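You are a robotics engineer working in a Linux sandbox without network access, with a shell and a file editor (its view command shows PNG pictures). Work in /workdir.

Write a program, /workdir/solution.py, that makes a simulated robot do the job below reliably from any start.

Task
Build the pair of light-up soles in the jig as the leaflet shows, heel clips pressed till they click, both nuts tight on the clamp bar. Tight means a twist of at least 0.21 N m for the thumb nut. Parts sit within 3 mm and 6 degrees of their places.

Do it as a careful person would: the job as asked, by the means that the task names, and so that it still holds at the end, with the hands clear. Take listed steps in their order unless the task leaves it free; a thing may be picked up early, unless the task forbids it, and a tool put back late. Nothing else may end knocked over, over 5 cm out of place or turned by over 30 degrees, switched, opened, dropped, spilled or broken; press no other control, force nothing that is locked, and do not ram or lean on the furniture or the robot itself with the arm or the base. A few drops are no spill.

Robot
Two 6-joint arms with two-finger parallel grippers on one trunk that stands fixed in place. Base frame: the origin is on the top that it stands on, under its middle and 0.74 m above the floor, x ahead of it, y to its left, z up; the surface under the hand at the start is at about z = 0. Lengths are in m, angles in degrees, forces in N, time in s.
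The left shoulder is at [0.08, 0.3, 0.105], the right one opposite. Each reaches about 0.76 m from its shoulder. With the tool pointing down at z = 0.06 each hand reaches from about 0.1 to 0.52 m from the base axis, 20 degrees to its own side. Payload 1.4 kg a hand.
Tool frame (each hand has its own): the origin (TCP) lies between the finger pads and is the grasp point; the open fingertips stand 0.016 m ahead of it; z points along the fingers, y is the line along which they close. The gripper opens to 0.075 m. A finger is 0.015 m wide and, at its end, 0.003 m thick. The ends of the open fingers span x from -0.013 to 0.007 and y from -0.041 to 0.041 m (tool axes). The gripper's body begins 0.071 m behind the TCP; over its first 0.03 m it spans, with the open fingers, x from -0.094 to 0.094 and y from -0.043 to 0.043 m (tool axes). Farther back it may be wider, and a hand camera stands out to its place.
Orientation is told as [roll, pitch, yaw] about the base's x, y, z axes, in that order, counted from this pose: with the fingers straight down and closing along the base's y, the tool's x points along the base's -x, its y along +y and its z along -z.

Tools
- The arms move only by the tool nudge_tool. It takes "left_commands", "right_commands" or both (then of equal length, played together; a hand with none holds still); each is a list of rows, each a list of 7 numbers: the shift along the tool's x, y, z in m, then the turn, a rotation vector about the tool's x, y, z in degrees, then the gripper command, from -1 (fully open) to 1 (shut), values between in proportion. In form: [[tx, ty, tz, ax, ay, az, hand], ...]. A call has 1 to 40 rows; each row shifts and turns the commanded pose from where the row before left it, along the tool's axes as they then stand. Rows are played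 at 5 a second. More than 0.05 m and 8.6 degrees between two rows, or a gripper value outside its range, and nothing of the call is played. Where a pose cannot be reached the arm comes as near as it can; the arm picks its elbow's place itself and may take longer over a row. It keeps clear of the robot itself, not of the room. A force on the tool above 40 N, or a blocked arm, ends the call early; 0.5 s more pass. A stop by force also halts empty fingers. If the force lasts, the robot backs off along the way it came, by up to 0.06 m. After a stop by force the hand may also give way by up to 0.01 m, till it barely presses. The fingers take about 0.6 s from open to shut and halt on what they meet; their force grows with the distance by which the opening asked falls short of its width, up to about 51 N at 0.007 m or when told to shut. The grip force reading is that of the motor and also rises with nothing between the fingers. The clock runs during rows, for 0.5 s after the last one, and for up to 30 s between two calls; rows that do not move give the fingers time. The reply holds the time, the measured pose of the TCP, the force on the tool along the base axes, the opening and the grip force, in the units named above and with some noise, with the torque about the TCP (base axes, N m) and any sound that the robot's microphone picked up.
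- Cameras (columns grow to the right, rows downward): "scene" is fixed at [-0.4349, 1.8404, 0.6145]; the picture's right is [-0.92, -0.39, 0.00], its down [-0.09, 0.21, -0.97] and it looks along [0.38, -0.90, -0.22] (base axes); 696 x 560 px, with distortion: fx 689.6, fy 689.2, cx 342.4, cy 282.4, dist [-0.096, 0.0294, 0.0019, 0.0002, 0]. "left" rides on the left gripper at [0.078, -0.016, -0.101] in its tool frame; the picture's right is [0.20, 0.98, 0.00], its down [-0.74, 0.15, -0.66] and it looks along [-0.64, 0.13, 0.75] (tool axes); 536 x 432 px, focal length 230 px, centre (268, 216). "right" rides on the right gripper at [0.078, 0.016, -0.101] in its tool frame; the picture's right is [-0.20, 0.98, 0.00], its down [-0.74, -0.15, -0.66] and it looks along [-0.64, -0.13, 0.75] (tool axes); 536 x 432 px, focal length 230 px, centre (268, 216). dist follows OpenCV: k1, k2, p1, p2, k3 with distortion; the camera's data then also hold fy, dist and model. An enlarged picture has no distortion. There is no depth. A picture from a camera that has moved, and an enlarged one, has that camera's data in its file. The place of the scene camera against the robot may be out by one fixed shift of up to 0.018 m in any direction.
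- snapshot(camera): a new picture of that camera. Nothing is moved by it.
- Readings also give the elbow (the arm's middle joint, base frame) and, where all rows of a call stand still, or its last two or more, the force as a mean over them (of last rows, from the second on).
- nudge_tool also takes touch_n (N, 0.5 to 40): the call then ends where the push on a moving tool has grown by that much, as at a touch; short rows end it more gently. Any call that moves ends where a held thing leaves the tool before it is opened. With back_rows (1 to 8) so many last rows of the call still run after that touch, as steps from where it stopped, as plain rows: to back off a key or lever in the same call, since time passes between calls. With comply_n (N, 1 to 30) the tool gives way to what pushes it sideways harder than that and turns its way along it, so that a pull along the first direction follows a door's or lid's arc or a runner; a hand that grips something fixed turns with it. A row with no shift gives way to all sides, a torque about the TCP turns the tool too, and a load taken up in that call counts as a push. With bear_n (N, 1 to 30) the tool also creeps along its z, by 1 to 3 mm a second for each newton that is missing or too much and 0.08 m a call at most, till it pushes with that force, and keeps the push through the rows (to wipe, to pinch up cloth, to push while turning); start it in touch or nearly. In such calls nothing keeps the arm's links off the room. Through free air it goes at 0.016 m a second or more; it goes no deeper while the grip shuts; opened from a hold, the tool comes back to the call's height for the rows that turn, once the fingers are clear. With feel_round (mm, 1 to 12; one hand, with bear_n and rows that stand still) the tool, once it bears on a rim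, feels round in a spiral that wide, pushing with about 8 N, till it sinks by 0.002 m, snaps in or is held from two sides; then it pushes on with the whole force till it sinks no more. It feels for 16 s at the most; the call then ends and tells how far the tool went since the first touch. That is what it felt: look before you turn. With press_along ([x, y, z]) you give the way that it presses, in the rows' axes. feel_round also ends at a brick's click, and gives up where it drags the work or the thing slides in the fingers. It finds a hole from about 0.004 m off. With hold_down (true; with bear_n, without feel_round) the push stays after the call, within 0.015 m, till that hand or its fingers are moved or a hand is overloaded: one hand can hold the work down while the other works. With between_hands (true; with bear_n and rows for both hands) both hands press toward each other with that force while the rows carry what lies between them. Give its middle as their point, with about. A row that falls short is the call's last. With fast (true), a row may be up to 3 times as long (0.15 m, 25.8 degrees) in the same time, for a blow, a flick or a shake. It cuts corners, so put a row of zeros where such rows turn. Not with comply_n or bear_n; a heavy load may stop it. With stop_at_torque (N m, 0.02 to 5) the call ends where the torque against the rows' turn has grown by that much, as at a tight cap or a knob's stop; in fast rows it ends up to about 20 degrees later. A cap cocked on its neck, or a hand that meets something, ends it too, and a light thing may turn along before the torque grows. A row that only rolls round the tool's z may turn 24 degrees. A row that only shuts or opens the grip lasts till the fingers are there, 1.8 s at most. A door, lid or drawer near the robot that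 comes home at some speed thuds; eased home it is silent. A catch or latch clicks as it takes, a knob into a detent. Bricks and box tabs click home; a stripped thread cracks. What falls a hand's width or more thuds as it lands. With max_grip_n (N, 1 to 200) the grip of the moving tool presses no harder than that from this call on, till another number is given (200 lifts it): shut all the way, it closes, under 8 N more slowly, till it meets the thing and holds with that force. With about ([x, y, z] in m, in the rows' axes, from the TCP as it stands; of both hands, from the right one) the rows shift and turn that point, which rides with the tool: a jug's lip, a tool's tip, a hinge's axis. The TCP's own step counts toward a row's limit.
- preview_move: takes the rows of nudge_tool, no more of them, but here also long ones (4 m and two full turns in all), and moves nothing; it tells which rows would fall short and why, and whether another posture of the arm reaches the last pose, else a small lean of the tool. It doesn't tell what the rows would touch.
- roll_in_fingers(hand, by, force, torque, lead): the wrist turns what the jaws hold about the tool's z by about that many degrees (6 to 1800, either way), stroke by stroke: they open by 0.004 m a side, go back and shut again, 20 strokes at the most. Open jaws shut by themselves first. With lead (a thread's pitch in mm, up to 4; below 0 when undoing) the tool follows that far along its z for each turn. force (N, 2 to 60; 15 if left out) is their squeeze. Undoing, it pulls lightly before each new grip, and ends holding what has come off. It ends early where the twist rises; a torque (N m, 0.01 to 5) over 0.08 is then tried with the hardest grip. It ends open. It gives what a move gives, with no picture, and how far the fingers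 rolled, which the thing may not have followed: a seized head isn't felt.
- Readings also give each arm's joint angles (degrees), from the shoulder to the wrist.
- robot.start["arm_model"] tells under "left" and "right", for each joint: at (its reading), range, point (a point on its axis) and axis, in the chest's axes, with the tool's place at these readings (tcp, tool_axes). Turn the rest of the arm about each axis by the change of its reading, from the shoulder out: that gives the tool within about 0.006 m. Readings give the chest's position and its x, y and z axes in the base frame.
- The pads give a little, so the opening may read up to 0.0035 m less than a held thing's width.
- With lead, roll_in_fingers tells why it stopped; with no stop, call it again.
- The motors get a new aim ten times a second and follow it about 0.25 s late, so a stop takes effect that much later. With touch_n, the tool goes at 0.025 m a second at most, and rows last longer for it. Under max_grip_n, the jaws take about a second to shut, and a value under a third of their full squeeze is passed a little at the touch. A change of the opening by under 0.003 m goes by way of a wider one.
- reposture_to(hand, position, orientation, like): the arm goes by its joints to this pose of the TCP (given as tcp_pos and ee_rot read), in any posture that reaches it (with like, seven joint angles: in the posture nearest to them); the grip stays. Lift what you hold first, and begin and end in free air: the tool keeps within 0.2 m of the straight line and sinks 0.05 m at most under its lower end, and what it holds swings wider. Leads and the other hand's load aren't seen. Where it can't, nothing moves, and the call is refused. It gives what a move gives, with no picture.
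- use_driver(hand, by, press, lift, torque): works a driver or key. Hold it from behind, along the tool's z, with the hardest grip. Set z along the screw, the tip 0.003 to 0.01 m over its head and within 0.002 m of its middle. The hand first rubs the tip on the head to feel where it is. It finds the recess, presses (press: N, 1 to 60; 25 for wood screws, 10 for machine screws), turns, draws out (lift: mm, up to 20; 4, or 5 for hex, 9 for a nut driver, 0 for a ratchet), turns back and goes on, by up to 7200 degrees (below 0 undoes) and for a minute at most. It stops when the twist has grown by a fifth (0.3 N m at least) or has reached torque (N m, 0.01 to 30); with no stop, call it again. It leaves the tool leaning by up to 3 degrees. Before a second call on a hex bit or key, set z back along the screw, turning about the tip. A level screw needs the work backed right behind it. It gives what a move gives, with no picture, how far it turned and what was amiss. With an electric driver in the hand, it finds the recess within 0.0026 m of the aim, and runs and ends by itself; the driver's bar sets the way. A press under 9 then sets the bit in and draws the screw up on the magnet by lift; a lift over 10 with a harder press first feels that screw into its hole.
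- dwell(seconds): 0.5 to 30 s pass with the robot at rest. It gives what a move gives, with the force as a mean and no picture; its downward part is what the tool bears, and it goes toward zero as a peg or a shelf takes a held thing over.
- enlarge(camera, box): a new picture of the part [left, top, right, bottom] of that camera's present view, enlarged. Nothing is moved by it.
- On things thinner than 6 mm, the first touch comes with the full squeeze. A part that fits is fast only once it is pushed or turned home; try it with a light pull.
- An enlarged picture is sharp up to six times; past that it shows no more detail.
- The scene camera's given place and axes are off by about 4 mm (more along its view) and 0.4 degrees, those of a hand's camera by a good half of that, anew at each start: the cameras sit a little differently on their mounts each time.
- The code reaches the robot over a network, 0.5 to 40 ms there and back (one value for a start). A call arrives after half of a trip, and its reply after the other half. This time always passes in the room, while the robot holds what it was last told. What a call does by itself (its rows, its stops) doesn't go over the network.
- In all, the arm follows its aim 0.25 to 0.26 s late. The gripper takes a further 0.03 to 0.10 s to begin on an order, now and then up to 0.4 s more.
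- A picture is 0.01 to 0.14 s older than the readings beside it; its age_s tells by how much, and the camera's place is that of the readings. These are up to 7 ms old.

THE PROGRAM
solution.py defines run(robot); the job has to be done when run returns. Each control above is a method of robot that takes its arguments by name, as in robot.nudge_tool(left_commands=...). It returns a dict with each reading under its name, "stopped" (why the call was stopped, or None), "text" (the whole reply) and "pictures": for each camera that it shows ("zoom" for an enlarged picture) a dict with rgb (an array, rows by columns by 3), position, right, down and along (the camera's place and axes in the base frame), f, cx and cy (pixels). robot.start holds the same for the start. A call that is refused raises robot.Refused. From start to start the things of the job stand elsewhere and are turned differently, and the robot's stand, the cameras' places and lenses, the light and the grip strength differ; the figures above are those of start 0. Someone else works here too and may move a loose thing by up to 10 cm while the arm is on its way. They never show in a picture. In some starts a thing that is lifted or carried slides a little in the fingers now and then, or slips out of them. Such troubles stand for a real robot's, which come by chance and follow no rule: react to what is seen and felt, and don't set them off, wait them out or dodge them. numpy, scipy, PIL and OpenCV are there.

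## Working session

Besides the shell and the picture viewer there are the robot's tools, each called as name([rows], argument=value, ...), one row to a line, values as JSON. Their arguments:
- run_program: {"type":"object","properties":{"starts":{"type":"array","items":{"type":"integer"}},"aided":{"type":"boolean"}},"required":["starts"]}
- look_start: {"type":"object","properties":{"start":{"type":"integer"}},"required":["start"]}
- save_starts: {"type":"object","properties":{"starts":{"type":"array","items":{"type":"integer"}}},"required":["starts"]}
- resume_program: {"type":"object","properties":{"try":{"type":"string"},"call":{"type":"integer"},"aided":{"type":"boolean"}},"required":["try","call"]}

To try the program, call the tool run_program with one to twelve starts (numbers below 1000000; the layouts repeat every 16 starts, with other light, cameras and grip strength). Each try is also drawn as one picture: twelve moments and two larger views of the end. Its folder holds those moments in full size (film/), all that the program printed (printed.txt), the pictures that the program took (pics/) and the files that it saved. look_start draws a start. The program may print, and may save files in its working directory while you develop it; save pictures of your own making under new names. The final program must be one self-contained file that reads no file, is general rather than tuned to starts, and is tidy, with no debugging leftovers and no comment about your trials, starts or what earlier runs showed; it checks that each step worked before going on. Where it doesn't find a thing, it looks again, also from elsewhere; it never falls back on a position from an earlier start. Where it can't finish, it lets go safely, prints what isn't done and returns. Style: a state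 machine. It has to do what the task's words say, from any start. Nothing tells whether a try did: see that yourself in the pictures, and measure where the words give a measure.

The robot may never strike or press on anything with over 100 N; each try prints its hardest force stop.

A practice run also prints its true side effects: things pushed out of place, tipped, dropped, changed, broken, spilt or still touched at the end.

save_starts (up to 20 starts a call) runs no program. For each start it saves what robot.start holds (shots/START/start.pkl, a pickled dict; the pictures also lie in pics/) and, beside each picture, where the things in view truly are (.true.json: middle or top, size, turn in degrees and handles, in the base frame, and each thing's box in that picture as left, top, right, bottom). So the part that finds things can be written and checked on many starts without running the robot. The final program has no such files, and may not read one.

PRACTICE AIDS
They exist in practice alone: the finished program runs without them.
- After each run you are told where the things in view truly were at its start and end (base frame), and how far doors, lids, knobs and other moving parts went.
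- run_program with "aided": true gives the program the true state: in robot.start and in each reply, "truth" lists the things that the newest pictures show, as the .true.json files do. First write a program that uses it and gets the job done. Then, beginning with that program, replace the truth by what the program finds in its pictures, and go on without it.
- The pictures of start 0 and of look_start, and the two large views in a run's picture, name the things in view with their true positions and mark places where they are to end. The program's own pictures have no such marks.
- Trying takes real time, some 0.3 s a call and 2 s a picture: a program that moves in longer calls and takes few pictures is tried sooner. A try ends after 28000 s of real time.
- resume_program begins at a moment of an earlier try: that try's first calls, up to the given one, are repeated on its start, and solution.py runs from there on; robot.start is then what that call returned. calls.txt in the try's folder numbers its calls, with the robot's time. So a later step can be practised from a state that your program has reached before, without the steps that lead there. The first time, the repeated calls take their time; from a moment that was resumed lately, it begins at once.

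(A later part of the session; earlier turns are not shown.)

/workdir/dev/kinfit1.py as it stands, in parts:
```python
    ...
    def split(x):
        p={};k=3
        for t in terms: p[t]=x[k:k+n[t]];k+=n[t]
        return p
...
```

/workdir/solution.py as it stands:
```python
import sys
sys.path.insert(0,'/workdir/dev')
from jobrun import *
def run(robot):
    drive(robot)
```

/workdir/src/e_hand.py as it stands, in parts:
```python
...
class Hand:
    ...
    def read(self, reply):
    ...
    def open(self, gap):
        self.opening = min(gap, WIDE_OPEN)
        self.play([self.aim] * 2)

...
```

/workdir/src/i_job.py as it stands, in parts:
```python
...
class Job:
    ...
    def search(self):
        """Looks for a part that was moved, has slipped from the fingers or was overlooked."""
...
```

```bash
cd /workdir; cat src/h_plan.py; sed -n 1,157p src/c_models.py
```

```text
# -------------------------------------------------------------------------------------- grasps

BAR_GRIP = 56.0


class Grasp:
    """A way to hold a part: the grip frame in the part's frame.

    A `fine` grasp is good for fitting the part; the others serve only to bring it nearer.
    """

    def __init__(self, place, yaw, lean, width, fine, cost):
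        x, y, height = place
        if height > 0:
            height = max(height, min(height, 2.5) + 5.5 * abs(np.sin(lean)))
        self.frame = flat_pose(x * MM, y * MM, height * MM, yaw) @ pose(turn([0, -lean, 0]))
        self.width, self.fine, self.label = width * MM, fine, (x, y, yaw)
        self.cost = cost + (lean / (12 * DEG)) ** 2 + 2 * (lean != 0)

    def fits(self, gap):
        """Whether shut fingers with this gap can be holding the part."""
        return max(self.width - 7 * MM, 0.5 * MM) < gap < self.width + 3 * MM

    def fouls(self, shape):
        """Whether the fingers would meet the part anywhere but where they are to hold it."""
        x, y, z = (apply(inverse(self.frame), shape.edges[:, :3] * MM) / MM).T
        far, thick = (np.interp(z, FINGER[:, 0], FINGER[:, k]) for k in (1, 2))
        aside = np.abs(y) - self.width / MM / 2
        return np.any((z > -1) & (x > -7) & (x < far + 2) & (aside > 4.5) & (aside < thick + 9))

    def hand_frame(self, frame, gap=0.0):
        """The hand's pose for a part at `frame`, with the fingertips clear of the bench.

        The hand follows a part's tilt only by a third, and reaches down to its lower side.
        """
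        aligned = frame @ self.frame
        hand = moved(aligned, np.r_[0, 0, 0, 2 / 3 * np.cross(frame[:3, 2], UP)])
        height = hand[2, 3] - self.width / 2 * (abs(aligned[2, 1]) - abs(hand[2, 1]))
        lowest = 0.6 * MM + 6 * MM * abs(hand[2, 0]) + gap / 2 * abs(hand[2, 1])
        return pose(hand[:3, :3], (*hand[:2, 3], max(height, lowest)))


def breadth(outline, yaw, offset=0.0):
    """Where fingers that close across `yaw`, `offset` off the middle, meet an outline."""
    ends = np.vstack([outline, outline[:1]]) @ turn([0, 0, yaw])[:2, :2]
    dense = np.vstack([np.linspace(a, b, int(np.linalg.norm(b - a)) + 2) for a, b in zip(ends, ends[1:])])
    across = dense[np.abs(dense[:, 0] - offset) < 5.5, 1]
    return turn([0, 0, yaw])[:2, :2] @ [offset, (across.max() + across.min()) / 2], np.ptp(across)


def grasps_of(name, side):
    outline, grasps = SHAPES[name, side].outline, []

    def add(point, height, yaw, width, fine, cost, steepest):
        for lean in np.r_[0, -10, -20, -28, 8:steepest + 1:4] * DEG:
            grasps.append(Grasp((*point, height), yaw, lean, width, fine and lean == 0, cost))

    def add_pinches(loop, wall, height, cost, steepest):
        for at, along in loop:
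            middle = at + wall / 2 * np.array([-along[1], along[0]])
            for way in (1, -1):
                add(middle, height, np.arctan2(*way * along[::-1]), wall, False, cost, steepest)

    tangents = list(zip(outline, unit(np.gradient(outline, axis=0))))
    if name in SOLES:
        height = {"outsole": 3.0, "midsole": 10.0, "insole": 1.3}[name]
        for offset, yaw in itertools.product((-18, -52, 5), (0, np.pi)):
            (point, width), fine = breadth(outline, 0, offset), offset == -18
            add(point, 0.0 if fine and name == "insole" else height, yaw, width, fine, 4 * (not fine), 28)
        point, width = breadth(outline, 0, -18)
        wall = {"outsole": 2.6, "midsole": 19.5}.get(name)
        for yaw, flank in itertools.product((0, np.pi), (1, -1) if wall else ()):
            add(point + [0, flank * (width - wall) / 2], height + 2.5, yaw, wall, False, 6, 28)
        if name == "outsole":
            add_pinches(tangents[1::22], wall, height + 2.5, 9, 12)
    elif name == "clamp bar":
        for yaw in (0, np.pi):
            add((-BAR_GRIP * np.cos(yaw), 0), 3.0, yaw, breadth(outline, 0)[1], True, 0, 20)
            for offset in (0, BAR_GRIP * np.cos(yaw), 90, -90):
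                add((offset, 0), 3.0, yaw, breadth(outline, 0)[1], False, abs(offset) / 15, 20)
    elif name == "heel clip":
        point, width = breadth(outline, 0, 12)
        for yaw in (0, np.pi):
            add(point, 7.0, yaw, width, True, 0, 48)
        add_pinches(tangents[6:len(outline) // 2 - 5:3], 2.8, 11.0, 3, 48)
    else:
        for yaw in np.arange(0, 360, 10) * DEG:
            askew = 0 if name == "thumb nut" else abs(wrap(yaw, np.pi / 2)) / DEG
            width = breadth(outline, yaw)[1]
            add((0, 0), 5.5, yaw, width, askew < 1, (askew > 1) * 2 + askew / 6 + width / 10, 48)
    return [grasp for grasp in grasps if not grasp.fouls(SHAPES[name, side])]


GRASPS = {key: grasps_of(*key) for key in SHAPES if key[0] not in ("jig", "fingers")}


class Move:
    """One hand takes a part with a grasp and puts it at `goal`: its seat or a spot on the bench.

    `slack` is how far the fingertips may be kept from their depth by what lies around the part.
    """

    def __init__(self, hand, thing, grasp, gap, slack, cost):
        self.hand, self.thing, self.grasp = hand, thing, grasp
        self.gap, self.slack, self.cost = gap, slack, cost
        self.goal = self.base = self.seat = None
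        self.final = self.on_stud = False

    @property
    def grip_frame(self):
        return self.grasp.hand_frame(self.thing.frame, self.gap)


class Planner:
    """Chooses the hand, the grasp and, where one move is not enough, a spot to set a part down."""
    BACK_OFF = pose(None, (0, 0, 18 * MM))

    def __init__(self, bench, hands, main):
        self.bench, self.hands, self.main = bench, hands, main

    def room(self, hand, frames):
        room = hand.calibration.room
        return np.minimum(room(frames), room(frames @ self.BACK_OFF))

    def free_gap(self, chart, frame, grasp, slack=0.0):
        """How wide the fingers may open around a part without touching anything; or None."""
        for spare in (18 * MM, 12 * MM, 8 * MM):
            gap = min(grasp.width + spare, WIDE_OPEN)
            points = np.maximum(hand_points(gap), [-1, -1, slack])
            points = np.vstack([points, points + [0, 0, 25 * MM], points + [0, 0, 50 * MM]])
            if self.bench.headroom(chart, apply(grasp.hand_frame(frame, gap), points)) > 0:
                return gap
        return None

    def picks(self, hand, thing, chart, grasps, slack=0.0):
        """The moves that can begin with one of these grasps, the easiest first."""
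        frames = np.array([grasp.hand_frame(thing.frame) for grasp in grasps])
        moves = []
        for grasp, room in zip(grasps, self.room(hand, frames)):
            gap = self.free_gap(chart, thing.frame, grasp, slack) if room > 1 * DEG else None
            if gap:
                tight = max(0, 16 - (gap - grasp.width) / MM) / 2 + max(0, 4 - room / DEG)
                cost = grasp.cost + tight + 6 * thing.failures[hand.name, grasp.label]
                moves.append(Move(hand, thing, grasp, gap, slack, cost))
        moves = sorted(moves, key=lambda move: move.cost)
        able = (move for move in moves if hand.clears_itself(move.grip_frame))
        return list(itertools.islice(able, 40))

    def fitting_grasps(self, thing, seat):
        """The fine grasps with which the main hand can put a part on its seat, and in what pose."""
        period, options = SYMMETRY.get(thing.name, 2 * np.pi), []
        goals = np.array([seat @ flat_pose(0, 0, 0, yaw) for yaw in np.arange(0, 6.28, period)])
        for grasp in GRASPS[thing.name, thing.side]:
            if grasp.fine:
                frames = goals @ grasp.frame
                roll = np.abs(self.main.linkage.solve(frames)[0][:, 5])
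                room = self.room(self.main, frames)
                strain = roll + 12 * np.maximum(0, 7 * DEG - room)
                strain[(room <= 0) | (roll > 112 * DEG)] = np.inf
                if strain.min() < np.inf:
                    options.append((grasp, goals[strain.argmin()]))
        if not options:
            raise Trouble(f"no hand reaches the place of the {thing.name}")
        return options

    def spots(self, thing, chart):
        """Poses on bare bench where a part has room, with what speaks against each."""
        space = self.bench.elbow_room(chart)
        centres = np.stack(np.meshgrid(np.arange(0.14, 0.56, 0.016), np.arange(-0.7, 0.71, 0.016)), -1)
        centres = centres[self.bench.look_up(space, centres) > 22 * MM]
        for hand in self.hands:
            centres = centres[np.linalg.norm(centres - hand.foot[:2], axis=1) > 0.2]
        outline = cv2.convexHull((thing.shape.outline * MM).astype(np.float32))[:, 0]
        outline = outline[::1 + len(outline) // 24]
        frames, costs = [], []
        for yaw in np.arange(0, 2 * np.pi, 15 * DEG):
            frame = flat_pose(0, 0, 0, yaw)
            spare = self.bench.look_up(space, centres[:, None] + outline @ frame[:2, :2].T).min(1)
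            fits = spare > 8 * MM
            frames.append(np.tile(frame, (fits.sum(), 1, 1)))
            frames[-1][:, :2, 3] = centres[fits]
            costs.append(np.maximum(0, 30 - spare[fits] / MM) / 5)
        return np.concatenate(frames), np.concatenate(costs)

    def set_down(self, moves, options):
        """The best of some moves, bound for a spot from which the main hand can take the part on."""
        chart = self.bench.heights(without=moves[0].thing)
        spots, costs = self.spots(moves[0].thing, chart)
        onward = [grasp for grasp, _ in options][::1 + len(options) // 5]
        handy = np.array([self.room(self.main, spots @ grasp.frame) > 5 * DEG for grasp in onward])
        middle = np.array([self.bench.jig.frame[0, 3], 0.25 * self.main.foot[1]])
        distances = np.linalg.norm(spots[:, :2, 3] - middle, axis=1)
        costs = costs + np.where(handy.any(0), 6 * distances, 100 + 66 * distances)

        def is_free(spot, grasp):
            return self.free_gap(chart, spot, grasp) is not None

        choices = []
        for move in moves:
            reached = np.flatnonzero(self.room(move.hand, spots @ move.grasp.frame) > 4 * DEG)
            for i in reached[np.argsort(costs[reached])][:600:3]:
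                next_grasps = [grasp for grasp, able in zip(onward, handy[:, i]) if able]
                if is_free(spots[i], move.grasp) and (
                        not next_grasps or any(is_free(spots[i], grasp) for grasp in next_grasps)):
                    move.goal, move.final = spots[i], False
                    choices.append((move.cost + costs[i], move))
                    break
        if not choices:
            raise Trouble(f"there is no room to set the {moves[0].thing.name} down")
        return min(choices, key=lambda choice: choice[0])[1]

    def plan(self, thing, place):
        """The next move that brings a loose part to its place, or nearer to it."""
        chart = self.bench.heights(without=thing)
        options = self.fitting_grasps(thing, place)
        direct = self.picks(self.main, thing, chart, [grasp for grasp, _ in options])
        if (direct and thing.failures[self.main.name, direct[0].grasp.label] < 2
                and tilt_of(thing.frame) < 5 * DEG):
            direct[0].goal, direct[0].final = dict(options)[direct[0].grasp], True
            return direct[0]
        moves = []
        for slack in np.array([0, 4, 9, 16]) * MM:
            for hand in self.hands:
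                picks = self.picks(hand, thing, chart, GRASPS[thing.name, thing.side], slack)
                moves += picks[:6] + picks[6::4]
            if any(not thing.failures[move.hand.name, move.grasp.label] for move in moves):
                break
        if not moves:
            raise Trouble(f"no hand can take the {thing.name} from where it lies")
        return self.set_down(moves, options)


# --------------------------------------------------------------------------- the parts and the jig
# Each shape has its origin under its middle and its x toward the toe; sizes are in millimetres.

SOLE = smooth_loop([
    (-84.0, 0.0), (-83.2, -9.4), (-80.3, -18.3), (-73.7, -24.6), (-65.2, -28.4), (-55.9, -29.5),
    (-46.5, -29.5), (-37.1, -28.8), (-27.7, -28.3), (-18.2, -28.1), (-8.9, -29.0), (0.3, -30.4),
    (9.5, -32.3), (18.7, -34.3), (28.1, -35.7), (37.5, -36.5), (47.0, -36.1), (56.4, -34.7),
    (65.6, -31.6), (73.8, -26.4), (80.1, -18.9), (83.4, -9.6), (83.9, 0.0), (82.1, 9.2),
    (78.2, 17.6), (72.1, 24.6), (64.5, 29.7), (56.0, 33.0), (46.9, 35.3), (37.5, 36.4),
    (28.0, 36.3), (18.5, 35.3), (9.2, 33.7), (0.0, 32.3), (-9.1, 31.1), (-18.2, 30.1),
    (-27.6, 29.5), (-37.1, 29.3), (-46.5, 29.5), (-55.9, 29.4), (-65.1, 28.0), (-73.4, 24.2),
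    (-79.7, 18.0), (-83.0, 9.4)], 176)
LETTERS = {
    1: [[(50, 37), (-50, 37), (-50, -37), (-34, -37), (-34, 16), (50, 16)]],
    -1: [[(50, 46), (-50, 46), (-50, 25), (-12, 25), (-12, 1), (-50, -23), (-50, -46), (-8, -19),
          (-3, -30), (7, -39), (21, -42), (37, -36), (46, -23), (50, -5)],
         [(34, 25), (34, -5), (29, -17), (20, -21), (9, -17), (4, -5), (4, 25)]]}
SLOT = 54.5
PLATE_TOP, POST_TOP, BAR_TOP, STUD_TOP = 12.0, 40.5, 52.3, 66.3
STUD = np.array([35.0, 122.0])
MIDSOLE_TOP = 20.0
POCKETS = {"light module": (-54.8, 32, 28, 3.1), "arch shank": (-12.9, 36, 18, 4.0),
           "gel pad": (40.0, 34, 44, 14.1)}


def add_letter(shape, side, centre, size, z, kind):
    for loop in LETTERS[side]:
        shape.edge(np.array(loop) * size / 100 + centre, z, kind)


@functools.lru_cache
def jig_shape(bare_slots=(1, -1)):
    plate = rounded_box(209, 289, 0.5, steps=2)
    jig = Shape("slate", plate, PLATE_TOP, spacing=3.0)
    jig.edge(plate, PLATE_TOP - 0.6)
    jig.edge(plate, 0, FOOT)
    jig.solid((plate, 0, PLATE_TOP - 0.6))
    for side, middle, size in ((1, (0.15, 53.55), 32.9), (-1, (0.0, -54.65), 28.2)):
        if side in bare_slots:
            jig.edge(mirrored(SOLE + [0, SLOT], side), PLATE_TOP + 0.2, LIGHT_PAINT)
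            add_letter(jig, side, middle, size, PLATE_TOP + 0.2, LIGHT_PAINT)
        for end in (92, -92):
            jig.edge(circle(8.1, (end, side * 132)), PLATE_TOP + 1.1, LIGHT_PAINT)
        stud = STUD * [1, side]
        jig.edge(circle(22.2, stud), POST_TOP - 0.3, LIGHT_PAINT)
        jig.solid((circle(22, stud), PLATE_TOP, POST_TOP - 0.3))
        jig.solid((circle(8, stud), POST_TOP, STUD_TOP))
    return jig


def outsole_shape(side):
    outline = mirrored(inset(SOLE, 0.15), side)
    hollow = inset(outline, 2.6)
    outsole = Shape("lilac", outline, 11)
    outsole.edge(outline, 11)
    outsole.edge(outline, 0, FOOT)
    outsole.edge(hollow[::-1], 11)
    outsole.solid((outline, 0, 11), (hollow, 0, 3.2))
    middle, size = ((36.9, -1.05), 21.6) if side > 0 else ((36.85, -0.2), 20.8)
    add_letter(outsole, side, middle, size, 3.35, LIGHT_PAINT)
    return outsole


def midsole_shape(side):
    outline, top = inset(SOLE, 0.12), MIDSOLE_TOP
    front, back = np.arange(45, 132), np.r_[132:176, 0:45]
    rim = inset(outline, 3.05)[front][::-1]
    midsole = Shape("white", mirrored(outline, side), top)
    midsole.edge(mirrored(outline[back], side), top, closed=False)
    midsole.edge(mirrored(outline[front], side), top + 2.9, closed=False)
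    midsole.edge(mirrored(rim, side), top + 2.9, closed=False)
    midsole.edge(mirrored(outline, side), 8, FOOT)
    layers = [(outline, 8, top), (inset(outline, 4), 0, top),
              (np.vstack([outline[front], rim]), 8, top + 2.9)]
    for x, length, width, radius in POCKETS.values():
        pocket = rounded_box(length + 1, width + 1, radius + 0.55, (x, -0.5))
        midsole.edge(mirrored(pocket, side)[::-1], top)
        layers.append((pocket, 0, top - 12))
    midsole.solid(*[(mirrored(loop, side), low, high) for loop, low, high in layers])
    middle, size = ((14.5, -0.67), 10.4) if side > 0 else ((14.55, 0.17), 10.05)
    add_letter(midsole, side, middle, size, top, DARK_PAINT)
    return midsole


def block_shape(colour, outline, height, spacing=1.5):
    block = Shape(colour, outline, height, spacing)
    block.block(outline, 0, height)
    block.solid((outline, 0, height))
    return block


def insole_shape(side):
    insole = block_shape("pink", mirrored(inset(SOLE, 4.4), side), 4.2, 2.0)
    add_letter(insole, side, (-53.8, 6.65), 12, 4.2, DARK_PAINT)
    return insole


def insert_shape(name, colour):
    scale = 0.987 if name == "gel pad" else 0.993
    return block_shape(colour, scale * rounded_box(*POCKETS[name][1:]), 11.4)


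def clip_shape():
    half = inset(SOLE, -np.interp(range(176), [10, 24], [3.4, 3.7]))[:25] + [67, 0]
    arc = np.vstack([(half[1:] * [1, -1])[::-1], half])
    along = unit(np.gradient(arc, axis=0))
    inward = np.c_[-along[:, 1], along[:, 0]]
    wall, ledge = np.vstack([arc, (arc + 2.8 * inward)[::-1]]), (arc + 6.0 * inward)[::-1]
    clip = Shape("blue", np.vstack([arc, (arc + 4 * inward)[::-1]]), 18.8, spacing=1.5)
    clip.edge(wall, 18.8)
    clip.edge(arc, -0.3, FOOT, closed=False)
    clip.wall(wall, 0, 18.8)
    clip.edge(ledge, 7.2, closed=False)
    clip.solid((np.vstack([arc, ledge]), 4.6, 7.2), (wall, 0, 18.8))
    return clip


def bar_shape():
    bar = block_shape("red", rounded_box(276, 27.9, 0.5, steps=2), 11.6, 2.5)
    for end in (1, -1):
        bar.edge(circle(9.3, (end * STUD[1], 0))[::-1], 11.6)
    return bar


def nut_shape():
    rim = circle(29.1, steps=36)
    nut = Shape("brass", rim, 16, spacing=1.0)
    nut.edge(rim, 16, SHINY)
    nut.edge(circle(8.5)[::-1], 16, SHINY)
    nut.edge(rim, 5.3, FOOT)
    nut.wall(rim, 5.3, 16)
    nut.solid((rim, 5.3, 16), (circle(16), 0, 16))
    nut.colour, nut.roughness = "gold", 0.35 * MM
    return nut


def fingers_shape():
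    """The outlines that a hand's camera sees of its fingers, wide open, in the grip frame."""
    outer = [(-5.73, 24.43, 67.9), (-5.57, 7.58, 27.17), (-5.47, 2.82, 0.04)]
    inner = [(-5.29, 0.17, -0.25), (5.63, 0.09, 0.08), (18.48, 0.12, 14.33), (45.6, 1.95, 44.45)]
    fingers = Shape("slate", circle(80), 70)
    for side in (1, -1):
        corners = (np.array(outer + inner) + [0, 37.5, 0]) * [1, side, 1]
        for i, (start, end) in enumerate(zip(corners, corners[1:])):
            inward = (0, 0, 1) if i == 2 else (0, -side if i < 2 else side, 0)
            fingers.line(start, end, inward)
    return fingers


SHAPES = {("jig", 0): jig_shape(), ("heel clip", 0): clip_shape(), ("clamp bar", 0): bar_shape(),
          ("thumb nut", 0): nut_shape(), ("fingers", 0): fingers_shape()}
SHAPES.update({(name, 0): insert_shape(name, colour)
               for name, colour in zip(POCKETS, ("green", "black", "orange"))})
SHAPES.update({(name, side): build(side) for side in (1, -1) for name, build in
               (("outsole", outsole_shape), ("midsole", midsole_shape), ("insole", insole_shape))})
```

```bash
cd /workdir; cat dev/nutst.py dev/sm.sh; ls runs | tail -42 | tr '\n' ' '; cd dev; python3 nutst.py $(ls ../runs | grep -E '^0(29|3[0-3])_') | cut -c1-170 | head -100
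```

```text
import re,sys
for run in sys.argv[1:]:
    st=None;out=[]
    for l in open(f'/workdir/runs/{run}/log.txt'):
        m=re.match(r'== (\w+)',l)
        if m:
            st=m[1]
            if st in('screw','tighten','find_nut'): out.append([st,[]])
        elif st=='screw' and 'stop_at_torque' in l: out[-1][1].append(float(re.search(r' T ([-\d.]+)',l)[1]))
        elif st=='tighten' and "'max_grip_n': 200" in l: out[-1][1].append(float(re.search(r' T ([-\d.]+)',l)[1]))
    print(run,' | '.join(f'{s[:5]} n={len(v)} '+(f'last {v[-1]}' if s=='screw' and v else ' '.join('%.2f'%x for x in v[1:2]+v[-3:])) for s,v in out))
#!/bin/bash
# compact summary of runs
for r in "$@"; do echo "#### $r"; grep -E -B${B:-0} '^!!|^== search|^END|left the tool|Traceback' /workdir/runs/$r/log.txt | grep -v '^--' | cut -c1-${W:-170}; done
024_start42 024_start43 024_start48 024_start54 025_start48 026_start41 027_start56 027_start57 027_start58 027_start59 027_start60 027_start61 027_start62 027_start63 028_start64 028_start65 028_start66 028_start67 029_start64 029_start65 030_start68 030_start69 030_start70 030_start71 030_start72 030_start73 030_start74 030_start75 031_start76 031_start77 031_start78 031_start79 032_start80 032_start81 033_start80 033_start81 033_start82 033_start83 033_start84 033_start85 033_start86 033_start87 029_start64 
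029_start65 
030_start68 screw n=11 last -0.08 | tight n=13 0.07 0.36 0.40 0.46 | screw n=11 last -0.09 | tight n=20 0.04 0.37 0.44 0.40
030_start69 
030_start70 screw n=11 last -0.04 | tight n=16 0.10 0.38 0.40 0.44 | screw n=12 last -0.07 | tight n=23 0.07 0.38 0.45 0.47
030_start71 screw n=11 last -0.05 | tight n=23 0.12 0.37 0.42 0.41 | screw n=11 last -0.04 | tight n=30 0.07 0.28 0.40 0.42
030_start72 screw n=11 last -0.09 | tight n=10 0.11 0.36 0.41 0.42 | screw n=11 last -0.04 | tight n=31 0.06 0.37 0.42 0.48
030_start73 screw n=11 last -0.03 | tight n=23 0.02 0.33 0.42 0.41 | screw n=11 last -0.04 | tight n=31 0.06 0.38 0.41 0.47
030_start74 screw n=11 last -0.12 | tight n=15 0.11 0.38 0.41 0.46 | screw n=11 last 0.02 | tight n=11 0.11 0.39 0.43 0.48
030_start75 
031_start76 screw n=11 last -0.05 | tight n=16 -0.09 0.31 0.43 0.40 | screw n=11 last -0.08 | tight n=21 0.09 0.38 0.41 0.47
031_start77 
031_start78 
031_start79 Traceback (most recent call last):
  File "/workdir/dev/nutst.py", line 4, in <module>
    for l in open(f'/workdir/runs/{run}/log.txt'):
             ~~~~^^^^^^^^^^^^^^^^^^^^^^^^^^^^^^^^
FileNotFoundError: [Errno 2] No such file or directory: '/workdir/runs/032_start80/log.txt'
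```

```bash
cd /workdir; python3 - <<'E'
import re,glob
for f in sorted(glob.glob('runs/0[23]*/log.txt')):
    if f.split('/')[1][:3] not in('027','028','030','031','033'): continue
    st=None;out=[];cur=None
    L=open(f).read().split('\n')
    for i,l in enumerate(L):
        m=re.match(r"== (\w+) \('([a-z ]+)'",l)
        if m:
            if st==('insert','thumb nut'): out.append(' '.join(cur)+'>'+m[1])
            st=(m[1],m[2]);cur=[]
        elif st==('insert','thumb nut') and "'bear_n'" in l:
            r=re.search(r'rel \[(.*?)\]',l)
            if r: cur.append('%.1f'%float(r[1].split()[2]))
    print(f.split('/')[1],' | '.join(o[-60:] for o in out))
E
```

```text
027_start56 5 15.5 15.4 15.4 16.3 16.0 16.0 16.0 16.1 16.0 8.4 8.5>screw
027_start57 8.3>screw | .6 11.6 11.4 11.4 11.4 11.4 11.2 11.1 11.0 11.1 11.1>recover | 10.7>screw
027_start58 
027_start59 15.9 8.3 8.3>screw | 5 16.5 16.3 16.1 15.9 15.9 16.0 17.0 16.3 16.3 9.2 9.1>screw
027_start60 15.0 14.6 14.6 14.5 14.5 9.6 7.9 7.7>screw
027_start61 3 15.3 15.3 15.3 16.1 15.8 15.9 15.7 15.7 16.0 8.4 8.4>screw | 12.1 11.9 11.9 11.9 11.9 12.6 12.4 12.4 12.3 12.3 11.0>screw
027_start62 7.8 7.5>screw | 8.0 6.3>screw
027_start63 7.7 7.3>screw | 7.5 7.5>screw
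028_start64  11.0 10.8 10.4 10.5 10.2 9.8 9.7 5.6 -4.6 -14.7 -14.9>screw | 5 15.4 15.6 15.9 16.1 16.1 15.6 15.6 15.7 16.0 9.9 8.5>screw
028_start65 .2 16.4 16.3 16.2 16.3 16.2 16.2 16.1 16.0 16.0 16.0>recover | 16.0 15.9 15.9 8.7 8.6>screw | 8.2 10.8 8.1 8.0 15.8 15.7 15.7 15.6 15.6 15.6 7.9 7.9>screw
028_start66  15.9 15.8 8.5 8.2 15.5 15.4 15.4 11.5 8.2 8.1 8.4 8.2>screw | 7 15.8 15.7 15.4 15.4 15.8 15.8 15.7 15.7 15.7 8.2 8.1>screw
028_start67 16.6 16.4 9.8 9.2 16.2 15.7 15.7 10.6 8.6 8.5 10.1 8.6>screw |  15.7 15.8 15.3 15.4 15.9 15.7 15.7 15.8 15.7 15.6 8.8>screw
030_start68 8.3 8.0>screw | 8.0>screw
030_start69 
030_start70 8.6>screw | 6.9 6.8>screw
030_start71 14.8 14.7 14.7 15.2 15.0 14.9 7.8 7.8>screw | 16.4 16.4 16.4 16.8 16.6 16.6 16.6 10.2 9.3>screw
030_start72 6.7 6.6>screw | 8.2 8.1>screw
030_start73 4 16.3 16.4 17.0 16.7 16.7 16.6 16.3 16.3 16.4 9.1 8.9>screw | 7.6 7.4>screw
030_start74 15.4 14.8 15.0 15.2 14.7 14.9 8.4 8.1>screw | 16.2 15.9 16.0 16.2 15.8 15.7 9.1 8.8>screw
030_start75 
031_start76 15.5 14.6 14.5 15.8 15.2 15.2 8.8 8.9>screw | 8.9 7.9>screw
031_start77 
031_start78 
031_start79 
033_start80 15.9 15.8 15.8 16.1 8.2 8.4>screw | 9.6>screw
033_start81 16.8 16.6 16.6 17.0 9.6 9.6>screw | 16.2 15.9 15.9 8.6 8.6>screw
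033_start82 11.4>screw | 11.6 11.6 11.6 12.5 12.6 12.5 13.2 13.4 13.3 7.9 6.1>screw | 13.7 13.4 13.4 7.5 6.1>screw
033_start83  15.0 15.1 15.4 15.1 15.1 15.4 15.2 15.0 15.7 13.2 7.7>screw | 15.1 7.3 7.4>screw
033_start84 8.6 7.1>screw | 8.1 8.0>screw
033_start85 16.3 16.2 16.2 8.4>screw | 16.0 16.0 15.9 8.6 8.4>screw
033_start86 8.2 8.1>screw | 8.6 7.8>screw
033_start87 9.2 8.9>screw | 8.0 7.8>screw
```

```bash
cd /workdir; for r in 027_start57 027_start61 028_start64 033_start82; do echo "## $r"; awk "/^== choose \('thumb nut'/{p=1} p" runs/$r/log.txt | grep -E "^== (approach|ferry|screw|recover|search)|spot|\] load|^!!" | cut -c1-165 | awk '/\] load/{n++; if(n>2) next} /^==/{n=0} {print}' | head -24; done
```

```text
## 027_start57
== approach ('thumb nut', 1) [1034] t=1368 left [300.  36. -45.] thing [616.29  52.3    0.     0.     0.     0.38] grasp [  0.     0.     6.04 -24.38 -34.82 -66.99] 
   [1038] spot n=1 sup 0.99 seen 176 step [ 0.63 -0.01  2.22 -0.22  0.16  0.34] 
== ferry ('thumb nut', 1) [1043] t=1391 
== approach ('thumb nut', 1) [1050] t=1403 right final thing [299.01  27.62   0.     0.     0.   -44.94] grasp [  0.    0.    5.5   0.    0.  130. ] gap 47.1
   [1054] spot n=1 sup 0.99 seen 171 step [ 3.5   0.8   0.93  0.05  0.03 -0.65] 
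   [1065] load n=1 sup 0.97 seen 100 step [ 2.59  0.09  0.64 -0.04 -0.47 -0.01] 
   [1068] load n=1 sup 0.98 seen 100 step [-0.23  0.02  0.33 -0.04  0.01 -0.01] 
== screw ('thumb nut', 1) [1070] t=1438 
== screw ('thumb nut', 1) [1176] t=1620 
== approach ('thumb nut', -1) [1200] t=1646 right final thing [ 500.28 -555.21    0.      0.      0.      0.31] grasp [   0.     0.     5.5   -0.    -0.  -150. ] gap
   [1204] spot n=1 sup 1.00 seen 168 step [ 1.83 -0.8   0.2   0.08  0.09  0.24] 
   [1213] load n=1 sup 1.00 seen 103 step [-0.47  0.25  0.07 -0.01  0.36 -0.02] 
   [1216] load n=1 sup 1.00 seen 104 step [-0.11  0.03  0.13  0.05  0.12 -0.02] 
!! insert: the thumb nut does not go in
== recover ('thumb nut', -1) [1301] t=1776 
== ferry ('thumb nut', -1) [1302] t=1779 
== approach ('thumb nut', -1) [1308] t=1791 right final thing [ 282.53   51.11    0.     -0.     -0.   -135.13] grasp [  0.    0.    5.5   0.    0.  130. ] gap 47.1
   [1311] spot n=1 sup 0.98 seen 169 step [1.34 0.06 0.75 0.2  0.02 0.17] 
   [1320] load n=1 sup 0.99 seen 106 step [-1.29  0.22  0.41 -0.03 -0.58  0.01] 
   [1323] load n=1 sup 0.98 seen 108 step [-0.22  0.03  0.27 -0.01  0.25 -0.01] 
== screw ('thumb nut', -1) [1330] t=1817 
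!! screw: the thumb nut is not on its stud
== recover ('thumb nut', -1) [1336] t=1826 
== approach ('thumb nut', -1) [1338] t=1830 right final thing [ 310.07 -274.8    57.07   -0.81   -1.33 -121.58] grasp [ 0.   0.   5.5  0.   0.  40. ] gap 47.1
## 027_start61
== approach ('thumb nut', 1) [977] t=1330 left [284.  52. -30.] thing [470.34 127.43   0.     0.     0.     0.09] grasp [ 0.   0.   5.5  0.   0.  40. ] gap 47.1
   [981] spot n=1 sup 1.00 seen 169 step [ 0.73 -1.14  0.82  0.29  0.08 -0.08] 
== ferry ('thumb nut', 1) [985] t=1352 
== approach ('thumb nut', 1) [991] t=1362 right final thing [283.49  52.91   0.     0.     0.   -30.08] grasp [ 0.   0.   5.5  0.   0.  40. ] gap 47.1
   [995] spot n=1 sup 0.99 seen 168 step [-3.16  2.24  0.63  0.07 -0.17  0.27] 
   [1004] load n=1 sup 0.97 seen 108 step [ 0.22  0.15  0.36 -0.11 -0.17 -0.  ] 
   [1007] load n=1 sup 0.98 seen 109 step [-0.12  0.05  0.18 -0.06  0.05  0.01] 
== screw ('thumb nut', 1) [1040] t=1428 
== screw ('thumb nut', 1) [1140] t=1596 
== screw ('thumb nut', 1) [1189] t=1652 
== approach ('thumb nut', -1) [1222] t=1688 right final thing [ 420.3  -454.68    0.      0.      0.     -1.11] grasp [ 0.   0.   5.5  0.   0.  40. ] gap 47.1
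   [1225] spot n=1 sup 0.98 seen 170 step [ 0.01 -1.36  0.63  0.08  0.04 -0.5 ] 
   [1236] load n=1 sup 1.00 seen 103 step [ 0.6   0.14  0.23 -0.03  0.14 -0.03] 
   [1239] load n=1 sup 0.96 seen 104 step [-0.12  0.04  0.12  0.01  0.13 -0.03] 
== screw ('thumb nut', -1) [1279] t=1758 
!! screw: the thumb nut is not on its stud
== recover ('thumb nut', -1) [1284] t=1766 
== approach ('thumb nut', -1) [1286] t=1770 right final thing [ 314.66 -270.4    57.22   -0.53   -0.29  -30.94] grasp [  0.    0.    5.5   0.    0.  130. ] gap 47.1
   [1289] spot n=11 sup 0.43 seen 169 step [ 1.36  2.9  -8.   -0.97 -1.87 -0.37] 
== search ('thumb nut', -1) [1289] t=1772 
!! choose: no hand can take the thumb nut from where it lies
== recover ('thumb nut', -1) [1297] t=1778 
!! choose: no hand can take the thumb nut from where it lies
== recover ('thumb nut', -1) [1303] t=1778 
## 028_start64
== approach ('thumb nut', 1) [466] t=649 left [188. -76.   0.] thing [406.66 236.86   0.     0.     0.    -0.07] grasp [ 0.   0.   5.5  0.   0.  40. ] gap 47.1
   [470] spot n=1 sup 0.99 seen 171 step [-0.21 -1.31  0.31  0.1   0.04 -1.41] 
== ferry ('thumb nut', 1) [477] t=672 
== approach ('thumb nut', 1) [483] t=683 right final thing [188.77 -74.65   0.     0.     0.     0.14] grasp [ 0.   0.   5.5  0.   0.  40. ] gap 47.1
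   [487] spot n=1 sup 0.97 seen 170 step [ 2.57  2.41  1.07 -0.12 -0.3   0.93] 
   [497] load n=1 sup 1.00 seen 104 step [ 0.76  0.12  0.26  0.02 -0.1   0.02] 
   [500] load n=1 sup 1.00 seen 104 step [-0.14  0.05  0.16  0.02  0.17  0.02] 
== screw ('thumb nut', 1) [675] t=931 
== approach ('thumb nut', -1) [841] t=1172 right final thing [ 490.09 -336.8     0.      0.      0.      0.25] grasp [   0.     0.     5.5   -0.    -0.  -100. ] gap 
   [845] spot n=1 sup 0.99 seen 171 step [ 0.07 -1.02  0.08  0.09 -0.02  0.77] 
   [853] load n=1 sup 0.99 seen 106 step [-0.71  0.26 -0.18 -0.1   0.4  -0.  ] 
   [856] load n=1 sup 0.98 seen 108 step [-0.   -0.01 -0.03 -0.07  0.06 -0.  ] 
== screw ('thumb nut', -1) [935] t=1328 
!! Both soles are built and clamped.
## 033_start82
== approach ('thumb nut', 1) [738] t=1123 left [284.  52. -75.] thing [554.38 519.03   0.     0.     0.    -0.67] grasp [  0.     0.     5.5    3.49 -19.8   19.8 ] g
   [741] spot n=1 sup 1.00 seen 174 step [-0.05  1.33  0.55 -0.2   0.18  0.  ] 
== ferry ('thumb nut', 1) [747] t=1139 
== approach ('thumb nut', 1) [753] t=1153 left final thing [284.71  53.12   0.     0.     0.   -74.69] grasp [ 0.   0.   5.5  0.   0.  40. ] gap 47.1
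   [756] spot n=6 sup 0.99 seen 171 step [ 2.62  3.85  3.33  0.44 -0.29 -4.87] 
   [765] load n=8 sup 0.85 seen 106 step [-0.05  0.46  0.87 -0.06 -3.7   0.  ] 
   [768] load n=8 sup 0.85 seen 107 step [-0.47 -0.02  0.61  0.   -0.    0.01] 
== screw ('thumb nut', 1) [771] t=1177 
!! screw: the thumb nut is not on its stud
== recover ('thumb nut', 1) [776] t=1185 
== search ('thumb nut', 1) [782] t=1199 
== approach ('thumb nut', 1) [786] t=1202 left [284.  52.  75.] thing [295.3  360.18  14.79   1.79  -0.7    3.88] grasp [  0.     0.     5.5  -36.43   9.76 146.12] g
   [789] spot n=1 sup 1.00 seen 138 step [ 0.98 -0.87 -0.65 -2.37 -2.47  0.31] 
== ferry ('thumb nut', 1) [795] t=1221 
== approach ('thumb nut', 1) [802] t=1240 left final thing [282.98  50.77   0.     0.     0.    74.51] grasp [  0.    0.    5.5   0.    0.  130. ] gap 47.1
   [805] spot n=9 sup 0.99 seen 170 step [-0.74  3.92  2.92 -0.01  0.06 -7.16] 
   [813] load n=8 sup 0.86 seen 103 step [ 1.45  0.48  0.78 -0.14 -2.69 -0.02] 
   [816] load n=8 sup 0.88 seen 102 step [-0.52 -0.02  0.62 -0.06 -0.05 -0.02] 
== screw ('thumb nut', 1) [851] t=1312 
== approach ('thumb nut', -1) [929] t=1464 left final thing [467.46  49.59   0.     0.     0.     0.64] grasp [   0.     0.     5.5   -0.    -0.  -140. ] gap 47.1
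   [933] spot n=1 sup 0.97 seen 171 step [ 1.69 -1.89  0.48  0.05  0.06 -0.13] 
   [943] load n=1 sup 0.98 seen 109 step [-1.06  0.    0.21  0.    0.28 -0.01] 
   [946] load n=1 sup 0.96 seen 109 step [-0.08 -0.02  0.1  -0.04  0.09  0.01] 
== screw ('thumb nut', -1) [961] t=1515 
```

```bash
cd /workdir; cat dev/base.py dev/build.sh dev/x_drop.py; sed -n 1,60p dev/devrun.py
```

```text
import sys,pickle,os
sys.path.insert(0,'/workdir/dev')
for _f in sorted(os.listdir('/workdir/src')):
    if _f.endswith('.py') and _f[0] in os.environ.get('PARTS','abcdefghij'): exec(compile(open('/workdir/src/'+_f).read(),'/workdir/src/'+_f,'exec'))
from mont import mont
from kin import Arm as KArm, cam_pose, pose_of, IDX
np.set_printoptions(precision=3,suppress=True,linewidth=170)
def loadlog(r): return pickle.load(open(f'/workdir/runs/{r}/log.pkl','rb'))
def draw(pic,bodies,others=(),scale=2,reach=1e-3,match=True):
    im=pic.rgb.astype('f4');im[pic.free==0]*=0.6;im[pic.free==0,2]+=40
    im=cv2.resize(im.clip(0,255).astype('u1'),None,fx=scale,fy=scale,interpolation=cv2.INTER_CUBIC)
    e=visible_edges(bodies,others);p=pic.project(e[:,:3]);ok=pic.shows(p,4);e=e[ok];p=p[ok]
    if len(e)==0: return im
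    f,a,s=pic.match_edges(e,reach)
    for q,ss in zip(p,s):
        c=tuple(int(round(v*16)) for v in (q+.5)*scale-.5)
        cv2.circle(im,c,14,(0,255,0) if ss>.15 else (255,0,0),-1,cv2.LINE_AA,4)
    return im
#!/bin/sh
cd /workdir && cat src/[a-j]*.py > solution.py && python3 -c "import ast;ast.parse(open('solution.py').read())" && wc -l solution.py
from jobrun import *
P=[0.5]
def run(robot):
    seed=int(abs(robot.start['left_tcp_pos'][0]*1e4+robot.start['right_tcp_pos'][2]*1e5+robot.start['left_ft_force'][0]*1e3));rng=np.random.default_rng(seed)
    done=set();seen=set();play=Hand.play
    def drop(h,aims,rest=0,**o):
        j=JOB[0]
        if h.load is not None and j.state in('fit','ferry') and len(aims)>=8 and not o and j.move not in seen:
            seen.add(j.move)
            if j.step not in done and rng.random()<P[0]:
                done.add(j.step);k=int(rng.integers(1,min(18,len(aims)-2)))
                rows=h.rows_to(aims[:k+2]);key=h.name+'_commands'
                for r in rows[key][k-1:]: r[6]=float(max(-1,1-2*(h.gap+.012)/WIDE_OPEN))
                h.read(h.robot.nudge_tool(**rows));h.aim=aims[k+1]
                play(h,[h.aim]*2)
                log('   INJ',j.step,'row',k,'at',show(h.frame@h.hold),'gap',mm(h.gap))
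                if j.move.grasp.fits(h.gap): log('   (still held)');h.open(h.gap+.012);h.slide(shifted(h.frame,.02*UP));h.shut()
                raise Trouble(f'injected drop {j.step}')
        return play(h,aims,rest,**o)
    Hand.play=drop
    base.print=lambda *a:(log('!!',*a),None if 'injected' in a[0] else print(*a))
    drive(robot)
"""dev harness: counts calls, logs to file, checkpoints"""
import sys,os,pickle,time,gzip
sys.path.insert(0,'/workdir/dev')
import base
from base import *
LOG=None
def log(*a):
    global LOG
    if LOG is None: LOG=open('log.txt','a',buffering=1)
    print(*a,file=LOG)
def _pack(r):
    r=dict(r)
    if r.get('pictures'): r['pictures']={k:dict(v,rgb=cv2.imencode('.png',np.asarray(v['rgb'],'u1'),[cv2.IMWRITE_PNG_COMPRESSION,1])[1]) for k,v in r['pictures'].items()}
    return r
def _unpack(r):
    r=dict(r)
    if r.get('pictures'): r['pictures']={k:dict(v,rgb=cv2.imdecode(v['rgb'],1)) for k,v in r['pictures'].items()}
    return r
class Counting:
    def __init__(s,robot,n=0):
        s.r=robot;s.n=n;s.start=robot.start;s.truth=None;s.Refused=robot.Refused;s.t=0
        s.f=None if isinstance(robot,Replay) else open('trace.pkl','wb')
        if s.f: pickle.dump((n,'start',{},_pack(robot.start)),s.f)
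    def __getattr__(s,k):
        f=getattr(s.r,k)
        def call(**kw):
            r=f(**kw);s.n+=1;s.t=r.get('time_s',s.t)
            if s.f: pickle.dump((s.n,k,kw,_pack(r)),s.f);s.f.flush()
            if r.get('truth') is not None: s.truth=r['truth']
            return r
        return call
def trace(run):
    out={}
    with open(f'/workdir/runs/{run}/trace.pkl','rb') as f:
        while True:
            try: e=pickle.load(f)
            except Exception: return out
            out[e[0]]=e[1:]
class EndOfTrace(BaseException): pass
class Replay:
    class Refused(Exception): pass
    def __init__(s,run,n=None,stop=10**9):
        s.tr=trace(run);s.n=min(s.tr) if n is None else n;s.start=_unpack(s.tr[s.n][2]);s.stop=stop
    def __getattr__(s,k):
        if k.startswith('__'): raise AttributeError(k)
        def call(**kw):
            s.n+=1
            if s.n not in s.tr or s.tr[s.n][0]!=k or s.n>s.stop: raise EndOfTrace(f'{s.n} wanted {k}')
            return _unpack(s.tr[s.n][2])
        return call
def save(robot,obj,name):
    class P(pickle.Pickler):
        def persistent_id(s,o):
            if o is robot: return 'robot'
            if isinstance(o,Shape):
                for k,v in SHAPES.items():
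                    if v is o: return k
            if isinstance(o,np.ndarray) and o.ndim==3 and o.shape[2]==3 and o.shape[0]>300: return 'none'
    with gzip.open(f'ck_{name}.pkl','wb',1) as f:
        pickle.dump(robot.n,f);P(f).dump(obj)
```

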